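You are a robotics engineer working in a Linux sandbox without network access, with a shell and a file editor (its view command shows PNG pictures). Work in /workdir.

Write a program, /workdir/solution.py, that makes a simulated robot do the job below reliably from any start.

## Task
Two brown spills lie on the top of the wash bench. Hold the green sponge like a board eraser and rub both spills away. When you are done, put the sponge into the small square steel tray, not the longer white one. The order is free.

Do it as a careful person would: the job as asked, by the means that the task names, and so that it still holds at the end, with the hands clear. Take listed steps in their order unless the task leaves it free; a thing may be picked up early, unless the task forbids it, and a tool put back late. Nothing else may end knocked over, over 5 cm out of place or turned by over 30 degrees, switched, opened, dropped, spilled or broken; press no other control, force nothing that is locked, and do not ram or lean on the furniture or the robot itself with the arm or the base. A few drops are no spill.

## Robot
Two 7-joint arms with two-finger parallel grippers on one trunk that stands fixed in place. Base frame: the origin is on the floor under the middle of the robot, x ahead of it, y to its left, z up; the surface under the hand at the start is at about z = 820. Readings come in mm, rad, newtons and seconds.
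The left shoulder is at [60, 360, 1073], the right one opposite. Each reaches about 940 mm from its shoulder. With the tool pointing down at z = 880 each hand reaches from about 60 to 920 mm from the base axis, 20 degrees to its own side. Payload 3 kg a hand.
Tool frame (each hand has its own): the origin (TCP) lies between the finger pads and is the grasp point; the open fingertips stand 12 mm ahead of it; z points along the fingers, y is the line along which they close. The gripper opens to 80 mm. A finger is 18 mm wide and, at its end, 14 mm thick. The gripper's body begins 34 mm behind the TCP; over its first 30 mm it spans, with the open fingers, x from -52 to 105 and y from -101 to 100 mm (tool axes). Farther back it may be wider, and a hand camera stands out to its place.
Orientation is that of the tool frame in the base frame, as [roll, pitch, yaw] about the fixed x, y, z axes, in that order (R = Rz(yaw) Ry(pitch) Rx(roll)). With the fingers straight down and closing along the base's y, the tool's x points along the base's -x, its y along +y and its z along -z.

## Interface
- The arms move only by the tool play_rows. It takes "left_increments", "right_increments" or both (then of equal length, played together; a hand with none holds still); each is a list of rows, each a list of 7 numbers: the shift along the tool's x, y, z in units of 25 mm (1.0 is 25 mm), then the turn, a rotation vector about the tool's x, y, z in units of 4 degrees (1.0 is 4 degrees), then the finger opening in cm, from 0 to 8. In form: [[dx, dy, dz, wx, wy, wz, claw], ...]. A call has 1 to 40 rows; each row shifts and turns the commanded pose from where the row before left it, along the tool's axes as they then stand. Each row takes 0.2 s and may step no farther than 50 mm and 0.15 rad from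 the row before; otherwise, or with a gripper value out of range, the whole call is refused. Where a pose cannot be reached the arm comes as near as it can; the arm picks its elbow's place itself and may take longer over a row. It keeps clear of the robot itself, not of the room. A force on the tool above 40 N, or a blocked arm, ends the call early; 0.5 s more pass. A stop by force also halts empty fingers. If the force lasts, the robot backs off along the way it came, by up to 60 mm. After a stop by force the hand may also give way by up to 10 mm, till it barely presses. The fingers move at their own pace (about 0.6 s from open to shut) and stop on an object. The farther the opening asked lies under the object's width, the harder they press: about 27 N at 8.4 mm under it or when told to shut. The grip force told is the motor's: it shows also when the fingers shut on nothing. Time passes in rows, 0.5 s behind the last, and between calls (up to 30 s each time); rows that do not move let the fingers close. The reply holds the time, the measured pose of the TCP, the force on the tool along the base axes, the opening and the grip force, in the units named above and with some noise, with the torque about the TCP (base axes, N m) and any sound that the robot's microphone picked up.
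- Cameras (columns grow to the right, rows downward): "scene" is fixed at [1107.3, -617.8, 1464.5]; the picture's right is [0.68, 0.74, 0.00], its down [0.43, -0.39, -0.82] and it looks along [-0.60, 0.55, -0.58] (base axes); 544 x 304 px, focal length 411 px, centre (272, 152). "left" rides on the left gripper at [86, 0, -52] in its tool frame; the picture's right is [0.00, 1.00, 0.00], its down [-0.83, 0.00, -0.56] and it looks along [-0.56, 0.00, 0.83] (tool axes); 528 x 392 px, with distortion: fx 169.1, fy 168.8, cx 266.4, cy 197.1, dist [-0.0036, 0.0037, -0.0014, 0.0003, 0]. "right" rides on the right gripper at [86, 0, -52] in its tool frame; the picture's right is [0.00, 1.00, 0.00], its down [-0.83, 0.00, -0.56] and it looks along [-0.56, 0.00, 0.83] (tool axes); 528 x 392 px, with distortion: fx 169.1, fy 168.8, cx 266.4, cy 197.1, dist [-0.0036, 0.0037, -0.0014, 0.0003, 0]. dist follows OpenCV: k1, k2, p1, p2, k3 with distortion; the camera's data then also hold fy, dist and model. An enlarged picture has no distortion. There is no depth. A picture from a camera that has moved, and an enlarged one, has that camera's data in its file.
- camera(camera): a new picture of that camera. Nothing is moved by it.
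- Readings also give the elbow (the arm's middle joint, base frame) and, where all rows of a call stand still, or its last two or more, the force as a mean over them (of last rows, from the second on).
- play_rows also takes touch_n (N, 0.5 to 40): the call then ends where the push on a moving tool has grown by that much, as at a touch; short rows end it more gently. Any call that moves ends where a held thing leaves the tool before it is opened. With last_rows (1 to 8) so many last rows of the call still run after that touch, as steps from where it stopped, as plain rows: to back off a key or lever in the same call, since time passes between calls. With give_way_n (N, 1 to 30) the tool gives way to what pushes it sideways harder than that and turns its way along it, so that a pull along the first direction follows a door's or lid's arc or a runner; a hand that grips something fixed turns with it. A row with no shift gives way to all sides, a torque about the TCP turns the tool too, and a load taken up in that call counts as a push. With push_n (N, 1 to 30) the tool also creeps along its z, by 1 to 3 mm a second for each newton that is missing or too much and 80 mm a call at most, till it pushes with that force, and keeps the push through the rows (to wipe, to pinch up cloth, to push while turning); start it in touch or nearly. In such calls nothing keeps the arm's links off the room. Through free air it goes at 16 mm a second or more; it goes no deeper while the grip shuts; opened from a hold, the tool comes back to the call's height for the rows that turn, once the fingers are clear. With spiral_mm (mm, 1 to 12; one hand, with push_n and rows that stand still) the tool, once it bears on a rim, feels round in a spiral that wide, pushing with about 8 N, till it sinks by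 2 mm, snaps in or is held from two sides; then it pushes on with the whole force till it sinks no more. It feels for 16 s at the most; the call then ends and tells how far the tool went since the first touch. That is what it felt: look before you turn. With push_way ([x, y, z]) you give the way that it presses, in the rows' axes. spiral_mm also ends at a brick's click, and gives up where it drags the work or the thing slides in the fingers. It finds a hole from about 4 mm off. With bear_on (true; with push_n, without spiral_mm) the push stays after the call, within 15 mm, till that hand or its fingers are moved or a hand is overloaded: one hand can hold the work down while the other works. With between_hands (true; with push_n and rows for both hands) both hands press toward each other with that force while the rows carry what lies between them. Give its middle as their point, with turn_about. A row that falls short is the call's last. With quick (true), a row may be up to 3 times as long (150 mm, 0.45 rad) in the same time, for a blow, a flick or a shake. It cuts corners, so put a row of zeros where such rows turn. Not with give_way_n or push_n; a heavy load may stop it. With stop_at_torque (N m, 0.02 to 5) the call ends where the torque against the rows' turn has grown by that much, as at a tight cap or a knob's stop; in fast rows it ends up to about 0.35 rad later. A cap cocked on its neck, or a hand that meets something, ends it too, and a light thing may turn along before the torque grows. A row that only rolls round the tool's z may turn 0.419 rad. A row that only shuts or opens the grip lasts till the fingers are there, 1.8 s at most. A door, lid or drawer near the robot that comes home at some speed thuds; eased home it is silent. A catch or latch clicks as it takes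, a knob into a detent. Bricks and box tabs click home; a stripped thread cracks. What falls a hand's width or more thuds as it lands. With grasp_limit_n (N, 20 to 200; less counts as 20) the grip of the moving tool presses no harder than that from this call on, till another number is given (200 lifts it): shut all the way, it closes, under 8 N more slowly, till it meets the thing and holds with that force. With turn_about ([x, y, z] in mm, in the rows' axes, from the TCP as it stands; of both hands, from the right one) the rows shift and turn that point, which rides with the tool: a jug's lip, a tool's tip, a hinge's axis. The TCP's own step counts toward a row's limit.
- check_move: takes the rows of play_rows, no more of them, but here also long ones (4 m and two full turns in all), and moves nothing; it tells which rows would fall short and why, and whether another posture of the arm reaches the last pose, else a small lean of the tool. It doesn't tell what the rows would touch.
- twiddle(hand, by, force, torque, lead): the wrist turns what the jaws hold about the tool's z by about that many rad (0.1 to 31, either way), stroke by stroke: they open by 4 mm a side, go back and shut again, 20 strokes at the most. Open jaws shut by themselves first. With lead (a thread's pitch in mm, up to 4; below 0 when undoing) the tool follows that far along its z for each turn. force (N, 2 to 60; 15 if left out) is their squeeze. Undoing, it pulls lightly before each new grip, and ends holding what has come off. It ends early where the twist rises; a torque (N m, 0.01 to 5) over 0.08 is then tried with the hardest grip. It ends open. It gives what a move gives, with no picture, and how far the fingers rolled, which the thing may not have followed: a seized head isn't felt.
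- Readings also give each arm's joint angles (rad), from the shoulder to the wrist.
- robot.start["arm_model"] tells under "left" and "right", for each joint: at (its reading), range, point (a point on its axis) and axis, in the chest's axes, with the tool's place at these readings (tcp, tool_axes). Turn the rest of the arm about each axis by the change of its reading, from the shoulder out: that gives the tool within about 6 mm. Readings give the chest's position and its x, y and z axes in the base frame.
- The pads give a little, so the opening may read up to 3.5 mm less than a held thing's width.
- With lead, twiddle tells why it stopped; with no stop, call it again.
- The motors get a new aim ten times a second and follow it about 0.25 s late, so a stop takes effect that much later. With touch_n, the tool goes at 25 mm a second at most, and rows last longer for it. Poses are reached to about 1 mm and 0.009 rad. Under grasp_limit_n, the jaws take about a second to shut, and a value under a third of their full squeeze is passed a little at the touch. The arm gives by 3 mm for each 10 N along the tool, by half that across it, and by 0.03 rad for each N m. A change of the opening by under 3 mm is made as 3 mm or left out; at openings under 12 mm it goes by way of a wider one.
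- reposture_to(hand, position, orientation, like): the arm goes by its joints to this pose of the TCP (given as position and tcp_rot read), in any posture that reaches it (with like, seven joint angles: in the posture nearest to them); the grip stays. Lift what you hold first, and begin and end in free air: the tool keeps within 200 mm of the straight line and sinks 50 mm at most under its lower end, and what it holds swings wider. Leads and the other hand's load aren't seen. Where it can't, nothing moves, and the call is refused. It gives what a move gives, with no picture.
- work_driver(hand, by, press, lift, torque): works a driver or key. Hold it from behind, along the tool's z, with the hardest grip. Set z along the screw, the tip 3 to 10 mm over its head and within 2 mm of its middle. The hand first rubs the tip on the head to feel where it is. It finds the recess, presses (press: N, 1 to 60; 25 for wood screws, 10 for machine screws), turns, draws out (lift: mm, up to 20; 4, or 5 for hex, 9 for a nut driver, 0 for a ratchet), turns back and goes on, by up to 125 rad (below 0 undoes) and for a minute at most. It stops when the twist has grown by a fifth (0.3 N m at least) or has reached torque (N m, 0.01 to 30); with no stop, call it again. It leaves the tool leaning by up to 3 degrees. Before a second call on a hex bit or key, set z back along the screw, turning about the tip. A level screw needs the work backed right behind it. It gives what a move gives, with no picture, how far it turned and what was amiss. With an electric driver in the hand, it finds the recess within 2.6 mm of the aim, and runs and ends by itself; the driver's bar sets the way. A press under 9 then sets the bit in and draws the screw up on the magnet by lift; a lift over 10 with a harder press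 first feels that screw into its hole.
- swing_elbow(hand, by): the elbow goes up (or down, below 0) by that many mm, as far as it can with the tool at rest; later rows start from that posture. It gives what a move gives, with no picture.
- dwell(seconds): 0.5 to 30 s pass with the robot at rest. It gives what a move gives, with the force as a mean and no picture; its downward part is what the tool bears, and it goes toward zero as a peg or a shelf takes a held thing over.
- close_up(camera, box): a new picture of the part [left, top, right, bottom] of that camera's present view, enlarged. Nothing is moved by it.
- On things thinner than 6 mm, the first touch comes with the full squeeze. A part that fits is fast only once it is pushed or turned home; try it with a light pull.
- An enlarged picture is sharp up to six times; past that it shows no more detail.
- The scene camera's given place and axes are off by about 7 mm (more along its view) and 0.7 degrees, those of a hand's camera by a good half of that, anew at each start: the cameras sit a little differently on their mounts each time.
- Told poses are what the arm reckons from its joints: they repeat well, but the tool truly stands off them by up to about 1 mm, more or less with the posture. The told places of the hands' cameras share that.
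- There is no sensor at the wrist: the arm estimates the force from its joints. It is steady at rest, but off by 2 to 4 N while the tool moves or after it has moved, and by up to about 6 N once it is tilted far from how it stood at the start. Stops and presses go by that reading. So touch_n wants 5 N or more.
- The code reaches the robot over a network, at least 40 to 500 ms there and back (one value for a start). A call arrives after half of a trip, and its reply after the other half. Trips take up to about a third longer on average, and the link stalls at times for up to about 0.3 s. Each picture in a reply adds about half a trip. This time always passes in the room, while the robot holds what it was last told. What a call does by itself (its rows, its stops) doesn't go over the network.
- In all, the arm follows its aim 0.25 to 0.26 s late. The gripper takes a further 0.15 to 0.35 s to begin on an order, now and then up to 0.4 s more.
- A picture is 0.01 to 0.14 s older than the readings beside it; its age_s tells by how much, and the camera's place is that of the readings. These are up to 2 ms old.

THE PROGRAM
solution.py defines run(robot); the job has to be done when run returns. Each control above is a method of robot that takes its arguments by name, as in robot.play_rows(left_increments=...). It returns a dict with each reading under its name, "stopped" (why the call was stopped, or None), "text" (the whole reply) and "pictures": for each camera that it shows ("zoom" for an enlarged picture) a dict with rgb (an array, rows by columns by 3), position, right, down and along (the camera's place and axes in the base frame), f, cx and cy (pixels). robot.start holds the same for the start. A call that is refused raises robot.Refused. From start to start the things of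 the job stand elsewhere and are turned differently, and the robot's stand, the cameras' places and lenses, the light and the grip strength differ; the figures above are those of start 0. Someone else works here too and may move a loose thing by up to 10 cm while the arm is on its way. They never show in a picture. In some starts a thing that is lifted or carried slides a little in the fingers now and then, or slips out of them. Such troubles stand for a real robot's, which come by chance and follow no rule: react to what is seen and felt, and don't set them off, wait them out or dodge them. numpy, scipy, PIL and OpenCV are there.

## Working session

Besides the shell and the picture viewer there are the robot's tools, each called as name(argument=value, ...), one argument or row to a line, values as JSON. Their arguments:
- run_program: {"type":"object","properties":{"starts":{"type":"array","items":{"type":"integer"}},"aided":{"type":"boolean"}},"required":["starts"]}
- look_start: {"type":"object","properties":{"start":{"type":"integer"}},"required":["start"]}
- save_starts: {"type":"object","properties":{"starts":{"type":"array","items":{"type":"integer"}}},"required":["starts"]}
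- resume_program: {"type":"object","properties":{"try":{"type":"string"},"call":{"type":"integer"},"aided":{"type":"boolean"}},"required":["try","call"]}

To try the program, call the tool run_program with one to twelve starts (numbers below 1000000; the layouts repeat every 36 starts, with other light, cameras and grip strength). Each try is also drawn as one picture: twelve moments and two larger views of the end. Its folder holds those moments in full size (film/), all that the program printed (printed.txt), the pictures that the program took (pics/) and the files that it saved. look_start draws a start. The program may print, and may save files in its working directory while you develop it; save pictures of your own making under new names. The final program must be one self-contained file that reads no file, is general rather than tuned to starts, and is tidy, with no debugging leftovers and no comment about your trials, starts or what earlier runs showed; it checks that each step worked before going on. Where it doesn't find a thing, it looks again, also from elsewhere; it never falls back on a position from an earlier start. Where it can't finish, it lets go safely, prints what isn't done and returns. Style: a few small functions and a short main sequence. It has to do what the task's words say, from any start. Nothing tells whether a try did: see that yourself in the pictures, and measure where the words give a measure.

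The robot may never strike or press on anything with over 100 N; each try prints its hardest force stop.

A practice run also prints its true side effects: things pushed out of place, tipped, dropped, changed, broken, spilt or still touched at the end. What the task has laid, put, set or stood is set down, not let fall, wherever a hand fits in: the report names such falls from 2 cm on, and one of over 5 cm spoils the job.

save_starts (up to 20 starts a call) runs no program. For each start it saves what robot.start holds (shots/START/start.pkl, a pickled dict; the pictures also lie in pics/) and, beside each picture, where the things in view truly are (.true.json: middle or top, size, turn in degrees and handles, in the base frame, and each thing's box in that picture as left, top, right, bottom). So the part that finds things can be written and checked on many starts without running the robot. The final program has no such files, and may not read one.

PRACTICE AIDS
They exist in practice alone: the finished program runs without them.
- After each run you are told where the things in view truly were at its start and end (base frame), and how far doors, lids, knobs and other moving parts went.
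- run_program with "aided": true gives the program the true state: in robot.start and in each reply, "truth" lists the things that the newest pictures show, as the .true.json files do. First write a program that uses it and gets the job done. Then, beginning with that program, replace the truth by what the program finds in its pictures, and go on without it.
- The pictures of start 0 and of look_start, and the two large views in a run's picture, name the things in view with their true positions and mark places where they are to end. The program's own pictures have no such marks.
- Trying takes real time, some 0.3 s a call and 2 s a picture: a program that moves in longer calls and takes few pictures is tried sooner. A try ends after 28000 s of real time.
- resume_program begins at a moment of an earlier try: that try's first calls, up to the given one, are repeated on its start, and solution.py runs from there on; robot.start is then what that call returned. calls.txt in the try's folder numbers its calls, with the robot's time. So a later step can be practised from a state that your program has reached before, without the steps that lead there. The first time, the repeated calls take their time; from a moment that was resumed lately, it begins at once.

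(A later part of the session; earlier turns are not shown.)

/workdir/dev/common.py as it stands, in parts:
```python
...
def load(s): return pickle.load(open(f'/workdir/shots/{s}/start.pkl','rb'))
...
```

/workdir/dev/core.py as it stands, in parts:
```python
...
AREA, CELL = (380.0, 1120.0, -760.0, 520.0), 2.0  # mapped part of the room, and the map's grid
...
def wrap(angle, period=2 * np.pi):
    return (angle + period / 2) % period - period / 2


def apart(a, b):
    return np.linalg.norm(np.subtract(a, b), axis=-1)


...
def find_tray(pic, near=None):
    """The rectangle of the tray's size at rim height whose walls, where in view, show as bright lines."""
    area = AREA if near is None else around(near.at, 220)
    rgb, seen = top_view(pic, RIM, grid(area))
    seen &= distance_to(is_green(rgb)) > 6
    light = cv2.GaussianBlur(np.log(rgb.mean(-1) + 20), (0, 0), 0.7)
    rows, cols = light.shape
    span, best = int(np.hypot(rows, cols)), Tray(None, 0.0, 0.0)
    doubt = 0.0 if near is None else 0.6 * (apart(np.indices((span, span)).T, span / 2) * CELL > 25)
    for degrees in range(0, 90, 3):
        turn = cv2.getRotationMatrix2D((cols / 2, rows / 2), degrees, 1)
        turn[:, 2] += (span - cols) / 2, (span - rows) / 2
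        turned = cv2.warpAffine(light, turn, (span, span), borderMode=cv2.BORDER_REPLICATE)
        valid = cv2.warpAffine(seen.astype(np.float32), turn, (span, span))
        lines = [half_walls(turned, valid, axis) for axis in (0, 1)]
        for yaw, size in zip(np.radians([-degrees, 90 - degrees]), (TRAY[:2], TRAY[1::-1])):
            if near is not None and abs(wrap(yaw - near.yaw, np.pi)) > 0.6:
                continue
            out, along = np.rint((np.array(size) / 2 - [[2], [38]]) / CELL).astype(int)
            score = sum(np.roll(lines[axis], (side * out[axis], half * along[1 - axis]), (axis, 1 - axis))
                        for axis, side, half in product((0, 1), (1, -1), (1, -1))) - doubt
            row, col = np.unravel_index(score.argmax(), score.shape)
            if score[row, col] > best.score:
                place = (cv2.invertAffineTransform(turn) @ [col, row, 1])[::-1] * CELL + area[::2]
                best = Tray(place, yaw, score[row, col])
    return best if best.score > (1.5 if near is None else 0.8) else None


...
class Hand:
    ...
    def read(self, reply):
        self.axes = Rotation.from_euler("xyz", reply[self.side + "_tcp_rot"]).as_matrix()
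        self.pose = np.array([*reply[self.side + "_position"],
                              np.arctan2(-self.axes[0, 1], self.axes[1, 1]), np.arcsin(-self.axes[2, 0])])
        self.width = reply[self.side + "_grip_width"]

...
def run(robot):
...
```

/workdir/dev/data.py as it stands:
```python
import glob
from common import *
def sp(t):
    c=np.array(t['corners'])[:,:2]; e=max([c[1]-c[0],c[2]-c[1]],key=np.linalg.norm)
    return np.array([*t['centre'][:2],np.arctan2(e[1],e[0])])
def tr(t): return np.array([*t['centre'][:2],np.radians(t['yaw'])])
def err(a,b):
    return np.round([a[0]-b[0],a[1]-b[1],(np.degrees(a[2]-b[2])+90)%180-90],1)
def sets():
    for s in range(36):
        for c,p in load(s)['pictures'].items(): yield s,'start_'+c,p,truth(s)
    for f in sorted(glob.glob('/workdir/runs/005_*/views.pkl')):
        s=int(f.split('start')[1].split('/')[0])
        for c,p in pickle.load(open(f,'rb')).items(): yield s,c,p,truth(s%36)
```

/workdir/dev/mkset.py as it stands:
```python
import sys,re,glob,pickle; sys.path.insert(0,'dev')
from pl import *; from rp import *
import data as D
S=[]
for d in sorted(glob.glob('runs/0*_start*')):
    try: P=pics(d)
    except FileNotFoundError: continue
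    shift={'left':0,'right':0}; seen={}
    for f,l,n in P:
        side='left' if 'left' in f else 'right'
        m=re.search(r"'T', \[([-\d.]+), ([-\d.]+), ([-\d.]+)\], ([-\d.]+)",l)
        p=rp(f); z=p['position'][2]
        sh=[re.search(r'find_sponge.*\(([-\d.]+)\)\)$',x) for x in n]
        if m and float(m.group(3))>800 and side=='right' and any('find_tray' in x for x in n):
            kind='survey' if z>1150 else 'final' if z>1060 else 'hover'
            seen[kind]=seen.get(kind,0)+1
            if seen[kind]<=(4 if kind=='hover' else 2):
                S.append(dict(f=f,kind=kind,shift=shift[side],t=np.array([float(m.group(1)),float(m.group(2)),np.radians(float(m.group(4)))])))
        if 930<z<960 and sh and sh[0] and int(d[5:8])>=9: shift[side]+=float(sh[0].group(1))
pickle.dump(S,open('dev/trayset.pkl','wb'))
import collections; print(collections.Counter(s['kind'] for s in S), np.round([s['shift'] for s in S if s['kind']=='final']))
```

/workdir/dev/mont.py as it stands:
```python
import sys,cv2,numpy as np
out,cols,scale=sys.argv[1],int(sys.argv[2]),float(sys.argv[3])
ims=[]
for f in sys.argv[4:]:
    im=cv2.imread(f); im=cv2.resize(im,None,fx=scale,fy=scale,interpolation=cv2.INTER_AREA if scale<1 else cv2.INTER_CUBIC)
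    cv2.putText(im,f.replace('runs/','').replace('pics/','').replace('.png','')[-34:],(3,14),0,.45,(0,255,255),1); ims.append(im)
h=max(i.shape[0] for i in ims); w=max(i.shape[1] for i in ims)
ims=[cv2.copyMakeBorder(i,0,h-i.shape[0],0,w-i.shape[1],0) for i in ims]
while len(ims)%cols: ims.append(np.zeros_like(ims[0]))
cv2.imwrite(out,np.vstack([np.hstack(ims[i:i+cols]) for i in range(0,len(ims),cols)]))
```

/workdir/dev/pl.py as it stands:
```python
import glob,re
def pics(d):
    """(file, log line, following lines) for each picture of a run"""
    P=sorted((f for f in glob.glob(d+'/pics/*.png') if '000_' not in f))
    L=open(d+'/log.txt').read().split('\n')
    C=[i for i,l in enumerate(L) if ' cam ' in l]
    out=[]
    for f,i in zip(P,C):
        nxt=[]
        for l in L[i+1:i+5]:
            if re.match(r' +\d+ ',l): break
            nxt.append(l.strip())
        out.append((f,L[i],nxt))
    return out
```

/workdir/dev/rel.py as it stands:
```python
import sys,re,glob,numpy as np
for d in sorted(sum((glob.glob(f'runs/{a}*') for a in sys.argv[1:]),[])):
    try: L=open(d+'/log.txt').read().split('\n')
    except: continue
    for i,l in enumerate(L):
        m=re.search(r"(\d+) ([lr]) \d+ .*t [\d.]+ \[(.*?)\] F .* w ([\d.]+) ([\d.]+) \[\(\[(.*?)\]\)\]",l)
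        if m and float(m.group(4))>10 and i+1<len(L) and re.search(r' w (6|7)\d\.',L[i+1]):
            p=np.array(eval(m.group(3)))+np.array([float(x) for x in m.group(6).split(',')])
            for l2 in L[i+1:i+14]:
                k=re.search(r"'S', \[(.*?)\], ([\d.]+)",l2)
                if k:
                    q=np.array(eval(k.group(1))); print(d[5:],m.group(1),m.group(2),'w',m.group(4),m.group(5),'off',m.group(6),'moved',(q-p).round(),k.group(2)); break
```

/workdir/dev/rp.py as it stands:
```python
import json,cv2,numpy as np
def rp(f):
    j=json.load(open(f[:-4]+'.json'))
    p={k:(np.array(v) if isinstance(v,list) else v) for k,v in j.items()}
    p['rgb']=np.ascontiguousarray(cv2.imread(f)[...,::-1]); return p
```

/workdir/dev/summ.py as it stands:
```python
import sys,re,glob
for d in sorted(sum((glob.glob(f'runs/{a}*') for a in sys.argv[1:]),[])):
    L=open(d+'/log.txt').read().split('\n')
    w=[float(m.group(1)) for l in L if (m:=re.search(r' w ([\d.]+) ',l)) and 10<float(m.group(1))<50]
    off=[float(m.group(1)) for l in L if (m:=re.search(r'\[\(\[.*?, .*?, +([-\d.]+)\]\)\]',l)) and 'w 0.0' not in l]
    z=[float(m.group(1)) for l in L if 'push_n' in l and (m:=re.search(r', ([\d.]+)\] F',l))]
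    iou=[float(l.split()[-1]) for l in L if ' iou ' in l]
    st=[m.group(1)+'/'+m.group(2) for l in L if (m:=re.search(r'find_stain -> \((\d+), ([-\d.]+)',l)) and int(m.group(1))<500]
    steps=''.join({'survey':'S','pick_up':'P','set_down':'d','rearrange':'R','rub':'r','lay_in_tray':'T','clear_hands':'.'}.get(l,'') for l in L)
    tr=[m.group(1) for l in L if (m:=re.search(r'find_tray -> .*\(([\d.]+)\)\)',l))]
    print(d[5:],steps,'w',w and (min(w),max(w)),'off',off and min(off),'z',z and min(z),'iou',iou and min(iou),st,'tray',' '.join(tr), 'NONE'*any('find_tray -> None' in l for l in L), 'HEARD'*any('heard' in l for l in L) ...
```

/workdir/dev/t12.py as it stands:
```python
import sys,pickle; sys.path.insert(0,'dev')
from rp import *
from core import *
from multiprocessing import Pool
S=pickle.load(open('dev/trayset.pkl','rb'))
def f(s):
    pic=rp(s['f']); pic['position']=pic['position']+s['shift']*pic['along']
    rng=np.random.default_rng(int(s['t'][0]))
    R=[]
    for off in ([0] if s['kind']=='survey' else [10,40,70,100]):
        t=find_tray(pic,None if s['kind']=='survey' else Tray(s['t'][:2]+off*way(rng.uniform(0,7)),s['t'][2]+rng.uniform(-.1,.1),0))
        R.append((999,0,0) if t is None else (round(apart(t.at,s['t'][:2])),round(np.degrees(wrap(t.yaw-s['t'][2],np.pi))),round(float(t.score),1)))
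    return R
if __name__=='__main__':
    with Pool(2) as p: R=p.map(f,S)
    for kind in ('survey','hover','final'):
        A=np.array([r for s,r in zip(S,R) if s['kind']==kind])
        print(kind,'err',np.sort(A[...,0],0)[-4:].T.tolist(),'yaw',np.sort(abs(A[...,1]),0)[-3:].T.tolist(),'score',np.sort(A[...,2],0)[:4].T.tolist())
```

```bash
cd /workdir; python3 dev/summ.py 023; python3 dev/rel.py 023 | awk '{ if ($0 !~ /moved \[ ?-?[012]\. +-?[012]\./) print }'; tail -22 runs/023_start66/log.txt | cut -c1-170; grep -n -B22 -A12 '!! rub' runs/023_start71/log.txt | cut -c1-170;  grep -n -B12 -A2 '!! lay' runs/023_start71/log.txt | cut -c1-170; grep -n -B22 -A12 '!! rub' runs/023_start73/log.txt | cut -c1-170
```

```text
023_start66 SPrrdSPT. w (22.2, 22.6) off -11.0 z 838.0 iou 0.91 ['0/0.028', '0/0.008'] tray 3.66 3.59 1.94 1.99 3.87  
023_start67 SPrrdSPT. w (22.3, 46.2) off -12.0 z 838.1 iou 0.9 ['0/0.026', '0/0.019'] tray 3.23 3.11 1.58 4.32  
023_start68 SRSPrrdSPT. w (23.0, 23.7) off -12.0 z 837.4 iou 0.89 ['0/0.027', '0/0.017'] tray 4.21 4.19 4.13 2.55 4.29  
023_start69 SPrrdSPT. w (20.7, 21.3) off -10.0 z 838.0 iou 0.92 ['0/0.026', '0/0.02'] tray 3.25 3.16 2.55 4.2  
023_start70 SPrrdSPT. w (22.3, 22.5) off -11.0 z 836.8 iou 0.91 ['0/0.025', '0/0.018'] tray 3.02 3.11 2.48 4.25  
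023_start71 SPrrdSPrdSPTdSPT. w (23.8, 24.1) off -12.0 z 834.8 iou 0.89 ['0/0.025', '0/0.015', '0/0.016'] tray 2.8 2.88 2.74 2.46 1.56 2.48 1.4 2.89 2.32 4.25  
023_start72 SPdSPrrdSPT. w (21.2, 22.0) off -12.0 z 838.3 iou 0.85 ['0/0.023', '0/0.012'] tray 2.72 3.11 2.99 2.66 4.19  
023_start73 SPrdSPrrdSPT. w (21.8, 22.6) off -12.0 z 834.6 iou 0.8 ['0/0.027', '0/0.029', '0/0.018'] tray 3.36 3.35 3.38 2.7 4.27  
023_start74 SPrrdSPT. w (22.4, 22.8) off -11.0 z 838.2 iou 0.86 ['0/0.025', '0/0.019'] tray 3.08 3.06 2.19 4.21  
023_start75 SPrrdSPT. w (20.8, 21.4) off -13.0 z 838.4 iou 0.91 ['0/0.027', '0/0.022'] tray 3.76 3.76 2.76 4.34  
023_start76 SPrrdSPT. w (22.4, 22.8) off -8.0 z 836.4 iou 0.9 ['0/0.02', '0/0.018'] tray 3.49 3.54 2.12 4.32  
023_start77 SPrrdSPT. w (20.6, 21.6) off -12.0 z 837.7 iou 0.9 ['0/0.026', '0/0.011'] tray 3.25 3.27 2.18 4.29  
   62 cam right [('S', [541.0, 19.0, 848.0], 866.0), ('T', [515.0, -430.0, 845.0], 79.0)]
lay_in_tray
   63 r 25  t 192.6 [511.1, -432.2, 951.3] F [-1.7, 2.8, -0.8] w 22.2 20.3 [([-1.,  0., -9.])]  
   64 cam right [('S', [510.0, -432.0, 942.0], 960.0), ('T', [515.0, -430.0, 845.0], 79.0)]
       iou 0.95
       find_tray -> (([ 498., -427.]), 87, (1.94))
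   65 r 4  t 194.2 [499.0, -426.2, 950.2] F [-0.1, 0.4, -0.8] w 22.2 20.2 [([-1., -1., -9.])]  
   66 cam right [('S', [498.0, -427.0, 941.0], 959.0), ('T', [515.0, -430.0, 845.0], 79.0)]
       iou 0.95
       find_tray -> (([ 493., -425.]), 87, (1.99))
   67 r 1  t 195.3 [492.9, -425.3, 949.8] F [0.7, 0.8, -0.5] w 22.2 20.6 [([ -1.,   0., -10.])]  
   68 r 28 {'touch_n': 6.0} t 201.7 [493.7, -425.4, 847.2] F [-0.9, 1.1, 1.8] w 22.3 20.9 [([-1., -1., -6.])] stopped in row 28 (right hand): the force on the tool change
   69 r 2  t 203.5 [493.2, -425.9, 846.8] F [-1.0, 1.1, -0.8] w 69.5 0.1   
   70 r 7  t 205.5 [492.7, -425.8, 906.8] F [-1.1, 0.3, -2.0] w 69.5 0.1   
   71 r 6  t 207.2 [523.6, -425.7, 1040.3] F [-1.0, 0.1, 0.1] w 69.5 0.1   
   72 r 2  t 208.6 [523.6, -425.7, 1040.3] F [-1.1, 0.0, 0.1] w 79.4 0.1   
   73 cam right [('S', [493.0, -426.0, 840.0], 856.0), ('T', [509.0, -429.0, 845.0], 79.0)]
       find_tray -> (([ 514., -428.]), 78, (3.87))
       find_sponge -> (([ 499., -426.]), 175, 32.0, (0.4), (3.9))
       in_tray -> True
clear_hands
   74 r 8  t 211.2 [450.7, -400.3, 1179.6] F [-0.1, 1.3, -1.4] w 79.4 0.0   
29-   20 l 31 {'push_n': 9.0} t 57.8 [701.0, 278.4, 837.0] F [-6.3, -1.4, 10.6] w 24.1 18.2 [([ 0., -0., -1.])]  
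30-   21 l 31 {'push_n': 9.0} t 64.7 [604.6, 223.0, 836.8] F [4.1, 0.2, 8.6] w 24.1 18.9 [([ 1.,  0., -1.])]  
31-   22 l 31 {'push_n': 9.0} t 71.5 [701.6, 278.0, 836.4] F [-6.7, 0.2, 9.5] w 24.1 18.4 [([-1.,  0., -0.])]  
32-   23 l 31 {'push_n': 9.0} t 78.4 [605.4, 224.2, 836.0] F [5.5, -1.0, 7.5] w 24.1 18.4 [([ 2., -0.,  0.])]  
33-   24 l 31 {'push_n': 9.0} t 85.3 [700.4, 277.4, 835.9] F [-6.5, -1.2, 8.6] w 24.1 18.6 [([ 1., -0.,  0.])]  
34-   25 l 31 {'push_n': 9.0} t 92.2 [605.9, 223.7, 835.6] F [4.8, -0.8, 8.3] w 24.1 18.7 [([2., 0., 0.])]  
35-inspect
36-   26 l 12  t 95.3 [712.1, 247.1, 948.6] F [-1.1, -1.9, -0.5] w 23.8 18.0 [([ 1., -0., -8.])]  
37-   27 l 1  t 96.2 [715.0, 247.8, 955.3] F [0.0, -1.0, -1.1] w 23.8 17.7 [([ 1.,  0., -8.])]  
38-   28 cam left [('S', [716.0, 248.0, 947.0], 964.0), ('T', [607.0, -515.0, 845.0], 164.0)]
39-       iou 0.93
40-       find_stain -> (0, 0.025, ([643., 248.]))
41-inspect
42-   29 l 10  t 99.2 [735.9, 65.9, 955.3] F [-1.2, -1.4, 0.7] w 23.8 18.2 [([ 1.,  0., -8.])]  
43-   30 cam left [('S', [737.0, 66.0, 947.0], 964.0), ('T', [607.0, -515.0, 845.0], 164.0)]
44-       iou 0.93
45-       find_stain -> (1378, 1.407, ([663.,  66.]))
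46-rub
47-   31 l 8  t 101.8 [616.2, 41.0, 950.0] F [0.4, -2.3, -1.2] w 23.8 18.0 [([ 1.,  0., -8.])]  
48-   32 l 29 {'touch_n': 6.0} t 108.6 [616.1, 39.6, 839.8] F [-0.5, -0.1, 0.6] w 24.1 18.5 [([ 1., -1., -4.])] stopped in row 29 (left hand): the force on the tool chang
49-   33 l 31 {'push_n': 9.0} t 115.5 [715.6, 103.2, 836.1] F [-6.4, -0.2, 8.4] w 24.1 18.3 [([ 0., -0., -0.])]  
50-   34 l 31 {'push_n': 9.0} t 122.4 [619.5, 41.2, 834.8] F [6.6, -0.7, 11.0] w 24.1 19.1 [([ 2., -0.,  1.])]  
51:   !! rub the sponge has slid up between the fingers
52-set_down
53-   35 l 10  t 125.2 [571.6, -24.5, 944.2] F [-0.7, -0.2, -1.4] w 23.8 18.1 [([ 1., -0., -7.])]  
54-   36 l 1  t 126.0 [573.8, -23.5, 949.7] F [-2.2, -0.6, -1.9] w 23.8 17.7 [([ 1., -0., -8.])]  
55-   37 l 29 {'touch_n': 6.0} t 132.6 [574.7, -24.1, 841.4] F [1.5, -1.3, -0.6] w 23.8 18.1 [([ 1.,  0., -4.])] stopped in row 29 (left hand): the force on the tool chan
56-   38 l 2  t 134.5 [573.8, -23.5, 840.9] F [1.2, -1.2, -1.9] w 69.6 0.1   
57-   39 l 7  t 136.6 [574.5, -24.0, 901.4] F [0.9, -1.6, -2.3] w 69.6 0.0   
58-survey
59-   40 l 14  t 140.1 [590.7, 265.9, 1179.5] F [-1.2, -1.5, -2.3] w 69.6 0.1   
60-   41 l 2  t 141.6 [590.1, 265.0, 1179.6] F [-0.9, -1.0, -2.5] w 79.8 0.1   
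61-   42 cam left [('S', [576.0, -24.0, 836.0], 852.0), ('T', [607.0, -515.0, 845.0], 164.0)]
62-   43 r 8  t 144.2 [590.3, -264.0, 1179.8] F [0.5, -1.6, 0.2] w 80.1 0.2   
63-   44 cam right [('S', [576.0, -24.0, 836.0], 852.0), ('T', [607.0, -515.0, 845.0], 164.0)]
130-   90 r 24  t 275.5 [605.7, -517.0, 950.4] F [1.6, -0.1, -0.1] w 23.8 17.3 [([ -1.,   1., -11.])]  
131-   91 cam right [('S', [605.0, -516.0, 939.0], 958.0), ('T', [607.0, -515.0, 845.0], 164.0)]
132-       iou 0.96
133-       find_tray -> (([ 609., -519.]), -18, (1.56))
134-   92 r 24  t 281.5 [609.0, -518.2, 949.9] F [0.7, -0.3, -0.5] w 23.8 16.9 [([  0.,   1., -12.])]  
135-   93 cam right [('S', [609.0, -517.0, 938.0], 958.0), ('T', [607.0, -515.0, 845.0], 164.0)]
136-       iou 0.9
137-       find_tray -> (([ 606., -517.]), -18, (2.48))
138-   94 r 24  t 287.4 [606.1, -517.1, 949.6] F [1.8, 0.0, -1.3] w 23.8 17.2 [([ -1.,   1., -12.])]  
139-   95 cam right [('S', [605.0, -516.0, 938.0], 958.0), ('T', [607.0, -515.0, 845.0], 164.0)]
140-       iou 0.96
141-       find_tray -> (([ 609., -519.]), -18, (1.4))
142:   !! lay_in_tray the steel tray is not where it was seen
143-set_down
144-   96 r 18  t 292.3 [572.3, -163.8, 950.8] F [0.3, -1.9, 0.4] w 23.8 17.5 [([ -1.,   1., -12.])]  
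12-       find_sponge -> (([741.,  71.]), -9, 32.0, (0.5), (3.4))
13-   8 l 1  t 13.2 [741.2, 70.9, 900.5] F [3.0, -0.7, -1.5] w 79.9 0.0   
14-   9 l 15 {'touch_n': 8.0} t 16.8 [742.0, 70.5, 841.8] F [2.1, 0.4, -0.7] w 79.9 0.1   
15-   10 cam left [('S', [742.0, 71.0, 836.0], 852.0), ('T', [508.0, -365.0, 845.0], 32.0)]
16-   11 l 2  t 19.8 [742.1, 70.5, 843.2] F [2.6, 0.7, 1.0] w 22.6 20.2 [([-0., -0., -6.])]  
17-   12 l 1  t 20.7 [740.5, 70.8, 855.8] F [1.1, -0.3, -2.4] w 22.6 19.9 [([ 0., -1., -8.])]  
18-   13 cam left [('S', [741.0, 70.0, 848.0], 866.0), ('T', [508.0, -365.0, 845.0], 32.0)]
19-inspect
20-   14 l 13  t 24.3 [670.1, 249.1, 955.6] F [2.9, -0.2, -0.4] w 22.6 19.6 [([-0., -0., -9.])]  
21-   15 cam left [('S', [670.0, 248.0, 947.0], 965.0), ('T', [508.0, -365.0, 845.0], 32.0)]
22-       iou 0.97
23-       find_stain -> (1388, 1.331, ([599., 249.]))
24-rub
25-   16 l 8  t 26.9 [555.8, 222.5, 949.4] F [2.5, 1.3, -0.6] w 22.6 19.9 [([ 0., -0., -8.])]  
26-   17 l 29 {'touch_n': 6.0} t 33.6 [557.1, 221.2, 842.4] F [2.7, 0.4, 1.5] w 22.6 19.9 [([-0., -0., -5.])] stopped in row 29 (left hand): the force on the tool changed
27-   18 l 31 {'push_n': 9.0} t 40.5 [654.3, 278.3, 837.7] F [-2.4, -0.1, 8.5] w 22.6 20.4 [([-0., -0., -2.])]  
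28-   19 l 31 {'push_n': 9.0} t 47.4 [560.0, 222.7, 836.9] F [7.4, 1.6, 8.0] w 22.6 20.2 [([ 1., -1., -1.])]  
29-   20 l 31 {'push_n': 9.0} t 54.4 [652.2, 278.3, 835.7] F [-6.1, 0.3, 11.2] w 22.6 20.6 [([-1., -0.,  0.])]  
30-   21 l 31 {'push_n': 9.0} t 61.3 [560.2, 222.3, 835.3] F [6.1, -0.2, 8.3] w 22.6 19.8 [([ 1., -0.,  1.])]  
31-   22 l 31 {'push_n': 9.0} t 68.2 [652.0, 277.9, 835.1] F [-4.3, 0.4, 8.4] w 22.6 19.9 [([-1., -1.,  1.])]  
32-   23 l 31 {'push_n': 9.0} t 75.0 [559.3, 222.9, 835.0] F [6.0, 1.8, 9.3] w 22.6 20.3 [([1., 0., 1.])]  
33-   24 l 31 {'push_n': 9.0} t 81.9 [652.6, 278.1, 834.6] F [-1.3, 0.3, 11.4] w 22.6 20.7 [([-1., -0.,  1.])]  
34:   !! rub the sponge has slid up between the fingers
35-set_down
36-   25 l 14  t 85.5 [518.4, 135.8, 946.0] F [2.0, 1.3, -0.5] w 22.3 19.7 [([ 1.,  0., -7.])]  
37-   26 l 1  t 86.3 [518.8, 136.3, 949.9] F [2.3, 1.2, -1.5] w 22.3 19.9 [([ 0., -0., -7.])]  
38-   27 l 29 {'touch_n': 6.0} t 93.0 [519.2, 135.6, 841.0] F [1.9, -1.4, 0.8] w 22.6 19.6 [([-0., -1., -4.])] stopped in row 29 (left hand): the force on the tool change
39-   28 l 2  t 94.9 [518.7, 136.1, 840.5] F [1.6, -1.4, -0.3] w 69.6 0.1   
40-   29 l 7  t 97.0 [519.2, 137.0, 900.6] F [2.1, 0.4, -0.1] w 69.6 0.0   
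41-survey
42-   30 l 12  t 100.0 [588.1, 264.4, 1181.3] F [2.9, 0.7, -0.2] w 69.6 0.1   
43-   31 l 2  t 101.3 [588.1, 264.5, 1181.3] F [3.0, 0.7, -0.5] w 79.7 0.0   
44-   32 cam left [('S', [518.0, 136.0, 836.0], 852.0), ('T', [508.0, -365.0, 845.0], 32.0)]
45-   33 r 8  t 103.9 [589.7, -265.1, 1179.2] F [-0.6, -0.8, -0.6] w 79.9 0.0   
46-   34 cam right [('S', [518.0, 136.0, 836.0], 852.0), ('T', [508.0, -365.0, 845.0], 32.0)]
```

```bash
cd /workdir; python3 - <<'E'
import sys,subprocess; sys.path.insert(0,'dev')
from pl import *
fs=[f for f,l,n in pics('runs/023_start66')[-3:]]+[f for f,l,n in pics('runs/023_start71') if l.split()[0] in('91','93')]+[f for f,l,n in pics('runs/023_start67')[-2:-1]]
subprocess.run(['python3','dev/mont.py','dev/m.png','3','1',*fs])
E
grep -n " w 46" -B5 -A3 runs/023_start67/log.txt | cut -c1-170
```

```text
12-       find_sponge -> (([ 542., -213.]), 23, 32.0, (0.8), (10.0))
13-   8 l 1  t 15.6 [542.0, -212.1, 899.7] F [-0.5, 0.6, -1.1] w 80.0 0.0   
14-   9 l 15 {'touch_n': 8.0} t 19.4 [541.9, -212.4, 843.1] F [0.6, 0.0, 2.1] w 80.0 0.1   
15-   10 cam left [('S', [538.0, -207.0, 836.0], 852.0), ('T', [562.0, -377.0, 845.0], 165.0)]
16-   11 l 2  t 22.5 [541.9, -212.5, 843.8] F [0.5, -0.1, 4.2] w 22.5 20.4 [([-1., -0., -7.])]  
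17:   12 l 1  t 23.6 [541.7, -212.0, 856.6] F [0.0, 0.2, -0.2] w 46.2 4.4 [([-2., -1., -9.])]  
18-   13 cam left [('S', [540.0, -213.0, 847.0], 865.0), ('T', [562.0, -377.0, 845.0], 165.0)]
19-inspect
20-   14 l 25  t 30.1 [720.2, 242.1, 956.9] F [-0.1, -1.5, -0.2] w 23.3 17.3 [([ -1.,  -0., -11.])]  
```

View /workdir/dev/m.png

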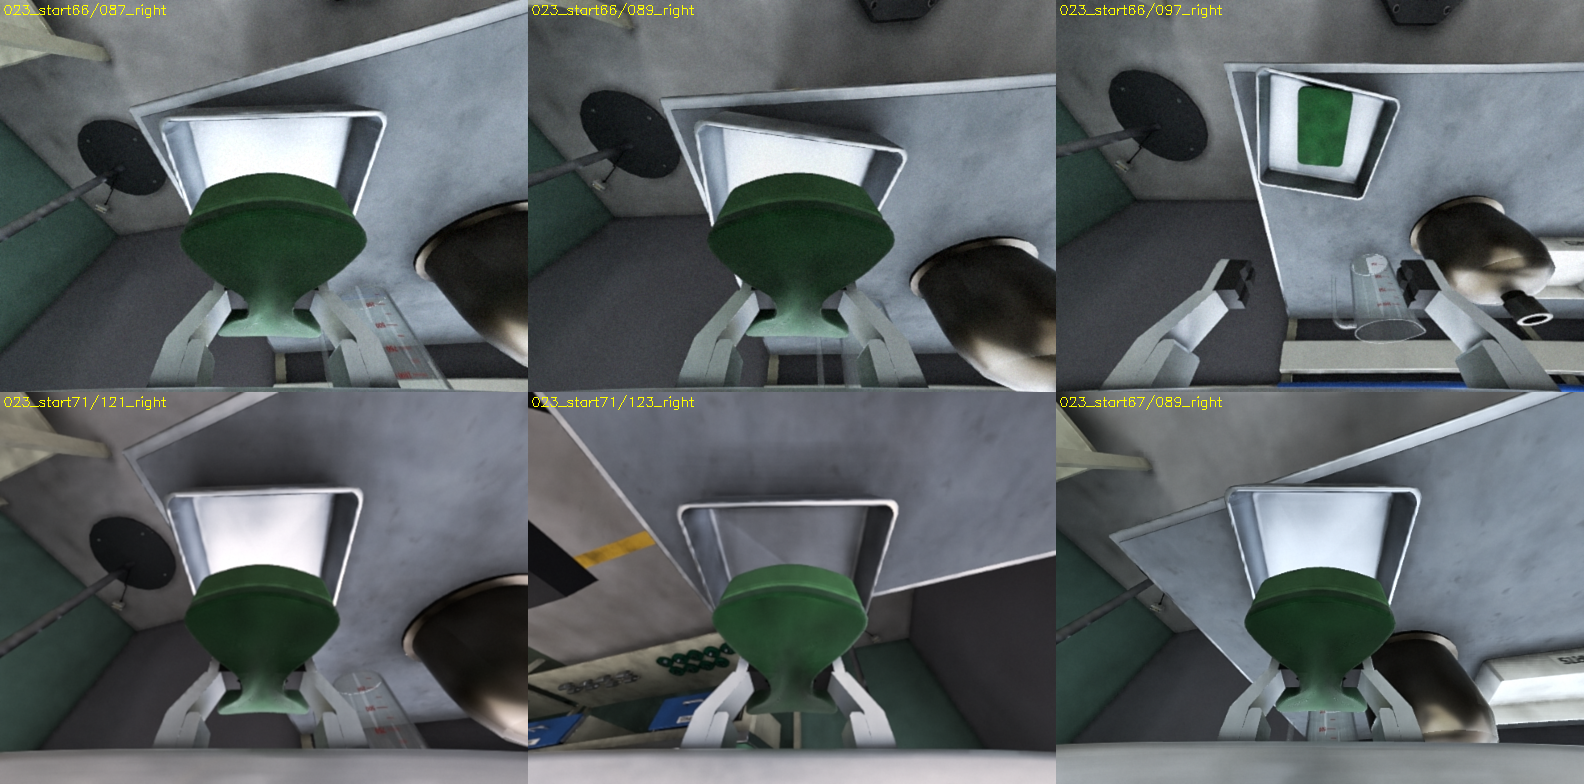

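```bash
cd /workdir; python3 - <<'E'
s=open('dev/core.py').read()
s=s.replace('''    doubt = 0.0 if near is None else 0.6 * (apart(np.indices((span, span)).T, span / 2) * CELL > 25)
''','''    shifted = np.maximum(apart(np.indices((span, span)).T, span / 2) * CELL - 8, 0)
''')
s=s.replace('''            if near is not None and abs(wrap(yaw - near.yaw, np.pi)) > 0.6:
                continue
''','''            twisted = 0.0 if near is None else max(abs(wrap(yaw - near.yaw, np.pi)) - 0.06, 0)
            if twisted > 0.6:
                continue
            doubt = 0.0 if near is None else np.minimum(0.06 * shifted + 6 * twisted, 0.8)
''')
s=s.replace("(1.5 if near is None else 0.8)","(1.5 if near is None else 0.7)")
open('dev/core.py','w').write(s)
E
sed -i "s/if 930<z<960 and sh and sh\[0\] and int(d\[5:8\])>=9/if 930<z<960 and sh and sh[0] and int(d[5:8])>=9/" dev/mkset.py; python3 dev/mkset.py; sed -i 's/\[10,40,70,100\]/[6,12,25,50,100]/; s/rng.uniform(-.1,.1)/rng.uniform(-.05,.05)/' dev/t12.py;  OMP_NUM_THREADS=1 python3 dev/t12.py
```

```text
Counter({'survey': 68, 'hover': 39, 'final': 30}) [ 0.  0.  0.  0.  0.  0.  2.  1.  0.  1.  3. -1. -2.  3. -2.  9. -4.  6.
 13.  2.  1. -4. -5.  3. -7. -6.  4.  3.  1. -1.]
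survey err [[10.0, 12.0, 12.0, 14.0]] yaw [[2.0, 2.0, 2.0]] score [[1.7, 2.2, 2.6, 2.7]]
hover err [[8.0, 8.0, 9.0, 12.0], [9.0, 9.0, 9.0, 11.0], [17.0, 21.0, 35.0, 999.0], [17.0, 21.0, 999.0, 999.0], [11.0, 16.0, 20.0, 999.0]] yaw [[2.0, 2.0, 2.0], [2.0, 2.0, 2.0], [2.0, 8.0, 8.0], [2.0, 8.0, 8.0], [2.0, 8.0, 8.0]] score [[1.3, 1.4, 1.4, 1.5], [1.1, 1.2, 1.2, 1.2], [0.0, 0.7, 0.8, 0.8], [0.0, 0.0, 0.7, 0.9], [0.0, 0.7, 0.8, 0.9]]
final err [[6.0, 6.0, 6.0, 9.0], [7.0, 7.0, 9.0, 10.0], [7.0, 7.0, 10.0, 11.0], [6.0, 7.0, 9.0, 10.0], [7.0, 8.0, 8.0, 11.0]] yaw [[2.0, 2.0, 2.0], [2.0, 2.0, 2.0], [2.0, 2.0, 2.0], [2.0, 2.0, 2.0], [2.0, 2.0, 2.0]] score [[3.7, 3.9, 4.0, 4.0], [3.6, 3.6, 3.7, 3.8], [3.1, 3.2, 3.4, 3.4], [3.1, 3.2, 3.4, 3.4], [3.0, 3.3, 3.4, 3.4]]
```

```bash
cd /workdir; cat > dev/ev.py <<'E'
import sys,re,glob,numpy as np
for d in sorted(sum((glob.glob(f'runs/{a}*') for a in sys.argv[1:]),[])):
    try: L=open(d+'/log.txt').read().split('\n')
    except: continue
    last={}; held=False; w0=None
    for l in L:
        m=re.search(r' w ([\d.]+) ([\d.]+)',l)
        if m:
            w,f=float(m.group(1)),float(m.group(2))
            if w<62: last.pop('S',None)
            if 28<w<62: print(d,'LOOSE',l[:140])
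        for k,a in re.findall(r"\('([ST])', \[(.*?)\]",l):
            p=np.array(eval(a))
            if k=='S' and p[2]>841: continue
            if k in last and np.linalg.norm(p-last[k])>5: print(d,k,last[k],p,l[:30])
            last[k]=p
E
python3 dev/ev.py 0
```

```text
runs/007_start3 S [565.  33. 837.] [ 631. -106.  836.]    73 cam left [('S', [631.0, 
runs/007_start3 S [ 631. -105.  837.] [ 550. -430.  840.]    92 cam right [('S', [550.0,
runs/008_start48 S [667. -65. 838.] [790. 230. 836.]    22 cam left [('S', [790.0, 
runs/008_start48 S [791. 230. 838.] [755. 220. 836.]    36 cam left [('S', [755.0, 
runs/008_start48 S [756. 220. 837.] [710. 191. 836.]    51 cam left [('S', [710.0, 
runs/008_start48 S [710. 191. 837.] [676. -33. 836.]    67 cam left [('S', [676.0, 
runs/008_start48 S [676. -33. 837.] [768. 279. 836.]    83 cam left [('S', [768.0, 
runs/008_start48 S [769. 280. 837.] [773. 256. 836.]    98 cam left [('S', [773.0, 
runs/008_start48 S [773. 256. 837.] [804.  63. 836.]    113 cam left [('S', [804.0,
runs/008_start48 S [804.  63. 836.] [778. 185. 836.]    124 cam left [('S', [778.0,
runs/008_start48 S [778. 185. 837.] [749.  85. 836.]    139 cam left [('S', [749.0,
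runs/008_start48 S [750.  85. 837.] [683. -36. 836.]    172 cam left [('S', [683.0,
runs/008_start48 S [682. -39. 837.] [ 851. -432.  840.]    191 cam right [('S', [851.0
runs/008_start49 S [563. -94. 837.] [645. -92. 836.]    61 cam left [('S', [645.0, 
runs/008_start49 S [645. -95. 838.] [667.  -8. 836.]    77 cam left [('S', [667.0, 
runs/008_start49 S [667. -11. 837.] [ 615. -555.  836.]    92 cam left [('S', [615.0, 
runs/008_start49 T [ 597. -573.  845.] [ 848. -979.   25.]    92 cam left [('S', [615.0, 
runs/008_start49 S [ 613. -557.  838.] [ 647. -565.  836.]    118 cam left [('S', [647.0,
runs/008_start50 S [ 564. -185.  837.] [684.  -6. 836.]    50 cam left [('S', [684.0, 
runs/008_start50 S [684.  -6. 836.] [684. -11. 837.]    59 cam right [('S', [684.0,
runs/008_start50 S [684. -11. 837.] [ 547. -364.  840.]    69 cam right [('S', [547.0,
runs/008_start51 S [ 540. -164.  837.] [ 647. -434.  840.]    112 cam right [('S', [647.0
runs/008_start52 S [824.  68. 836.] [672. -55. 836.]    18 cam left [('S', [672.0, 
runs/008_start52 S [671. -55. 837.] [ 615. -439.  840.]    123 cam right [('S', [615.0
runs/008_start53 S [ 564. -205.  838.] [659. -68. 836.]    80 cam left [('S', [659.0, 
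runs/008_start53 S [659. -68. 836.] [660. -74. 837.]    89 cam right [('S', [660.0,
runs/008_start53 S [660. -74. 837.] [ 785. -414.  840.]    100 cam right [('S', [785.0
runs/009_start3 LOOSE    10 l 2  t 21.1 [564.0, 34.3, 843.7] F [-0.2, -0.2, 1.4] w 31.4 10.9 [([ 0., -0., -7.])]  
runs/009_start3 LOOSE    11 l 4  t 22.8 [565.2, 35.3, 917.4] F [-0.6, 0.6, -1.0] w 31.0 10.6 [([-0., -0., -9.])]  
runs/009_start3 LOOSE    12 l 15  t 26.6 [599.8, -0.0, 917.0] F [-1.5, 0.5, 0.2] w 31.7 10.5 [([ 0.,  0., -9.])]  
runs/009_start3 LOOSE    13 l 7  t 28.8 [599.5, 149.3, 918.1] F [-1.0, -0.3, 0.4] w 31.7 10.6 [([-0., -0., -9.])]  
runs/009_start3 LOOSE    14 l 7  t 31.1 [599.7, 0.1, 917.2] F [-1.3, 1.0, -0.6] w 31.7 10.3 [([ 0., -0., -9.])]  
runs/009_start3 LOOSE    16 l 3  t 33.1 [560.0, -59.9, 919.3] F [-0.6, 0.6, 0.2] w 31.7 9.8 [([ 0., -0., -9.])]  
runs/009_start3 LOOSE    17 l 22 {'touch_n': 6.0} t 38.4 [560.4, -61.3, 842.1] F [-0.7, 0.1, 2.2] w 31.7 10.7 [([ 1.,  0., -5.])] stopped in row 22 (left hand): t
runs/009_start3 LOOSE    18 l 32 {'push_n': 10} t 45.6 [562.1, -59.0, 834.0] F [5.1, 1.2, 9.9] w 32.0 10.6 [([1., 0., 2.])]  
runs/009_start3 LOOSE    19 l 32 {'push_n': 10} t 52.9 [560.3, -59.3, 832.3] F [5.7, 0.0, 10.6] w 32.0 10.9 [([2., 0., 4.])]  
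runs/009_start3 LOOSE    20 l 32 {'push_n': 15} t 54.1 [566.5, -60.1, 834.2] F [-3.0, -0.1, 5.0] w 31.7 10.7 [([-0.,  0.,  2.])] stopped in row 3 (left hand): the
runs/009_start48 LOOSE    10 l 2  t 18.7 [667.5, -64.2, 843.5] F [0.4, 0.3, 2.0] w 30.0 12.0 [([-0., -1., -6.])]  
runs/009_start48 LOOSE    11 l 4  t 20.2 [667.4, -63.4, 917.5] F [1.8, 0.0, 1.4] w 29.7 10.9 [([ -0.,  -1., -10.])]  
runs/009_start48 LOOSE    12 l 7  t 22.2 [599.4, -0.9, 918.8] F [0.7, 1.9, 2.4] w 29.7 11.4 [([ -0.,  -0., -10.])]  
runs/009_start48 LOOSE    13 l 7  t 24.4 [600.0, 150.7, 918.1] F [0.0, 0.5, -0.1] w 29.7 11.3 [([  0.,  -1., -10.])]  
runs/009_start48 LOOSE    14 l 7  t 26.5 [600.6, -0.3, 918.4] F [1.0, 1.0, 1.5] w 29.7 11.0 [([ -1.,  -1., -10.])]  
runs/009_start48 LOOSE    16 l 3  t 28.0 [560.8, -59.6, 917.9] F [0.3, 0.3, 1.1] w 29.7 11.6 [([ -1.,  -0., -10.])]  
runs/009_start48 LOOSE    17 l 21 {'touch_n': 6.0} t 33.0 [560.9, -60.5, 842.3] F [-0.1, 1.1, 2.9] w 30.0 11.9 [([-1., -0., -5.])] stopped in row 21 (left hand): t
runs/009_start48 LOOSE    18 l 32 {'push_n': 10} t 40.0 [561.4, -60.0, 836.7] F [2.9, 0.0, 11.6] w 30.0 12.7 [([-0.,  0., -1.])]  
runs/009_start48 LOOSE    19 l 32 {'push_n': 10} t 47.0 [559.6, -60.2, 835.6] F [5.3, 1.3, 11.7] w 30.0 12.2 [([0., 0., 0.])]  
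runs/009_start48 LOOSE    20 l 32 {'push_n': 15} t 51.9 [575.1, -62.7, 834.5] F [-1.3, 2.4, 6.8] w 30.0 11.9 [([-2., -0.,  2.])] stopped in row 21 (left hand): the
runs/023_start66 T [ 515. -430.  845.] [ 509. -429.  845.]    73 cam right [('S', [493.0,
runs/023_start67 LOOSE    12 l 1  t 23.6 [541.7, -212.0, 856.6] F [0.0, 0.2, -0.2] w 46.2 4.4 [([-2., -1., -9.])]  
```

```bash
cd /workdir; ls runs/023_start66 shots/30 shots/30/pics; python3 - <<'E'
import glob,re,json,numpy as np
for d in sorted(glob.glob('runs/01[012]*')+glob.glob('runs/023*')):
    n=int(d.split('start')[1])%36
    T={}
    for f in glob.glob(f'shots/{n}/pics/*.true.json'):
        j=json.load(open(f)); j=j if isinstance(j,list) else j.get('things',j)
        for t in j: T[t['name']]=t.get('centre')
    L=open(d+'/log.txt').read()
    S=eval(re.search(r"'S', (\[.*?\])",L).group(1)); R=eval(re.search(r"'T', (\[.*?\])",L).group(1))
    a,b=np.subtract(S,T['sponge']),np.subtract(R,T['drip tray'])
    if abs(a).max()>1 or abs(b).max()>1: print(d,a,b)
E
```

```text
runs/023_start66:
calls.txt
film
film.png
log.txt
pics
printed.txt
solution.py

shots/30:
pics
start.pkl

shots/30/pics:
000_left.json
000_left.png
000_left.true.json
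000_right.json
000_right.png
000_right.true.json
000_scene.json
000_scene.png
000_scene.true.json
```

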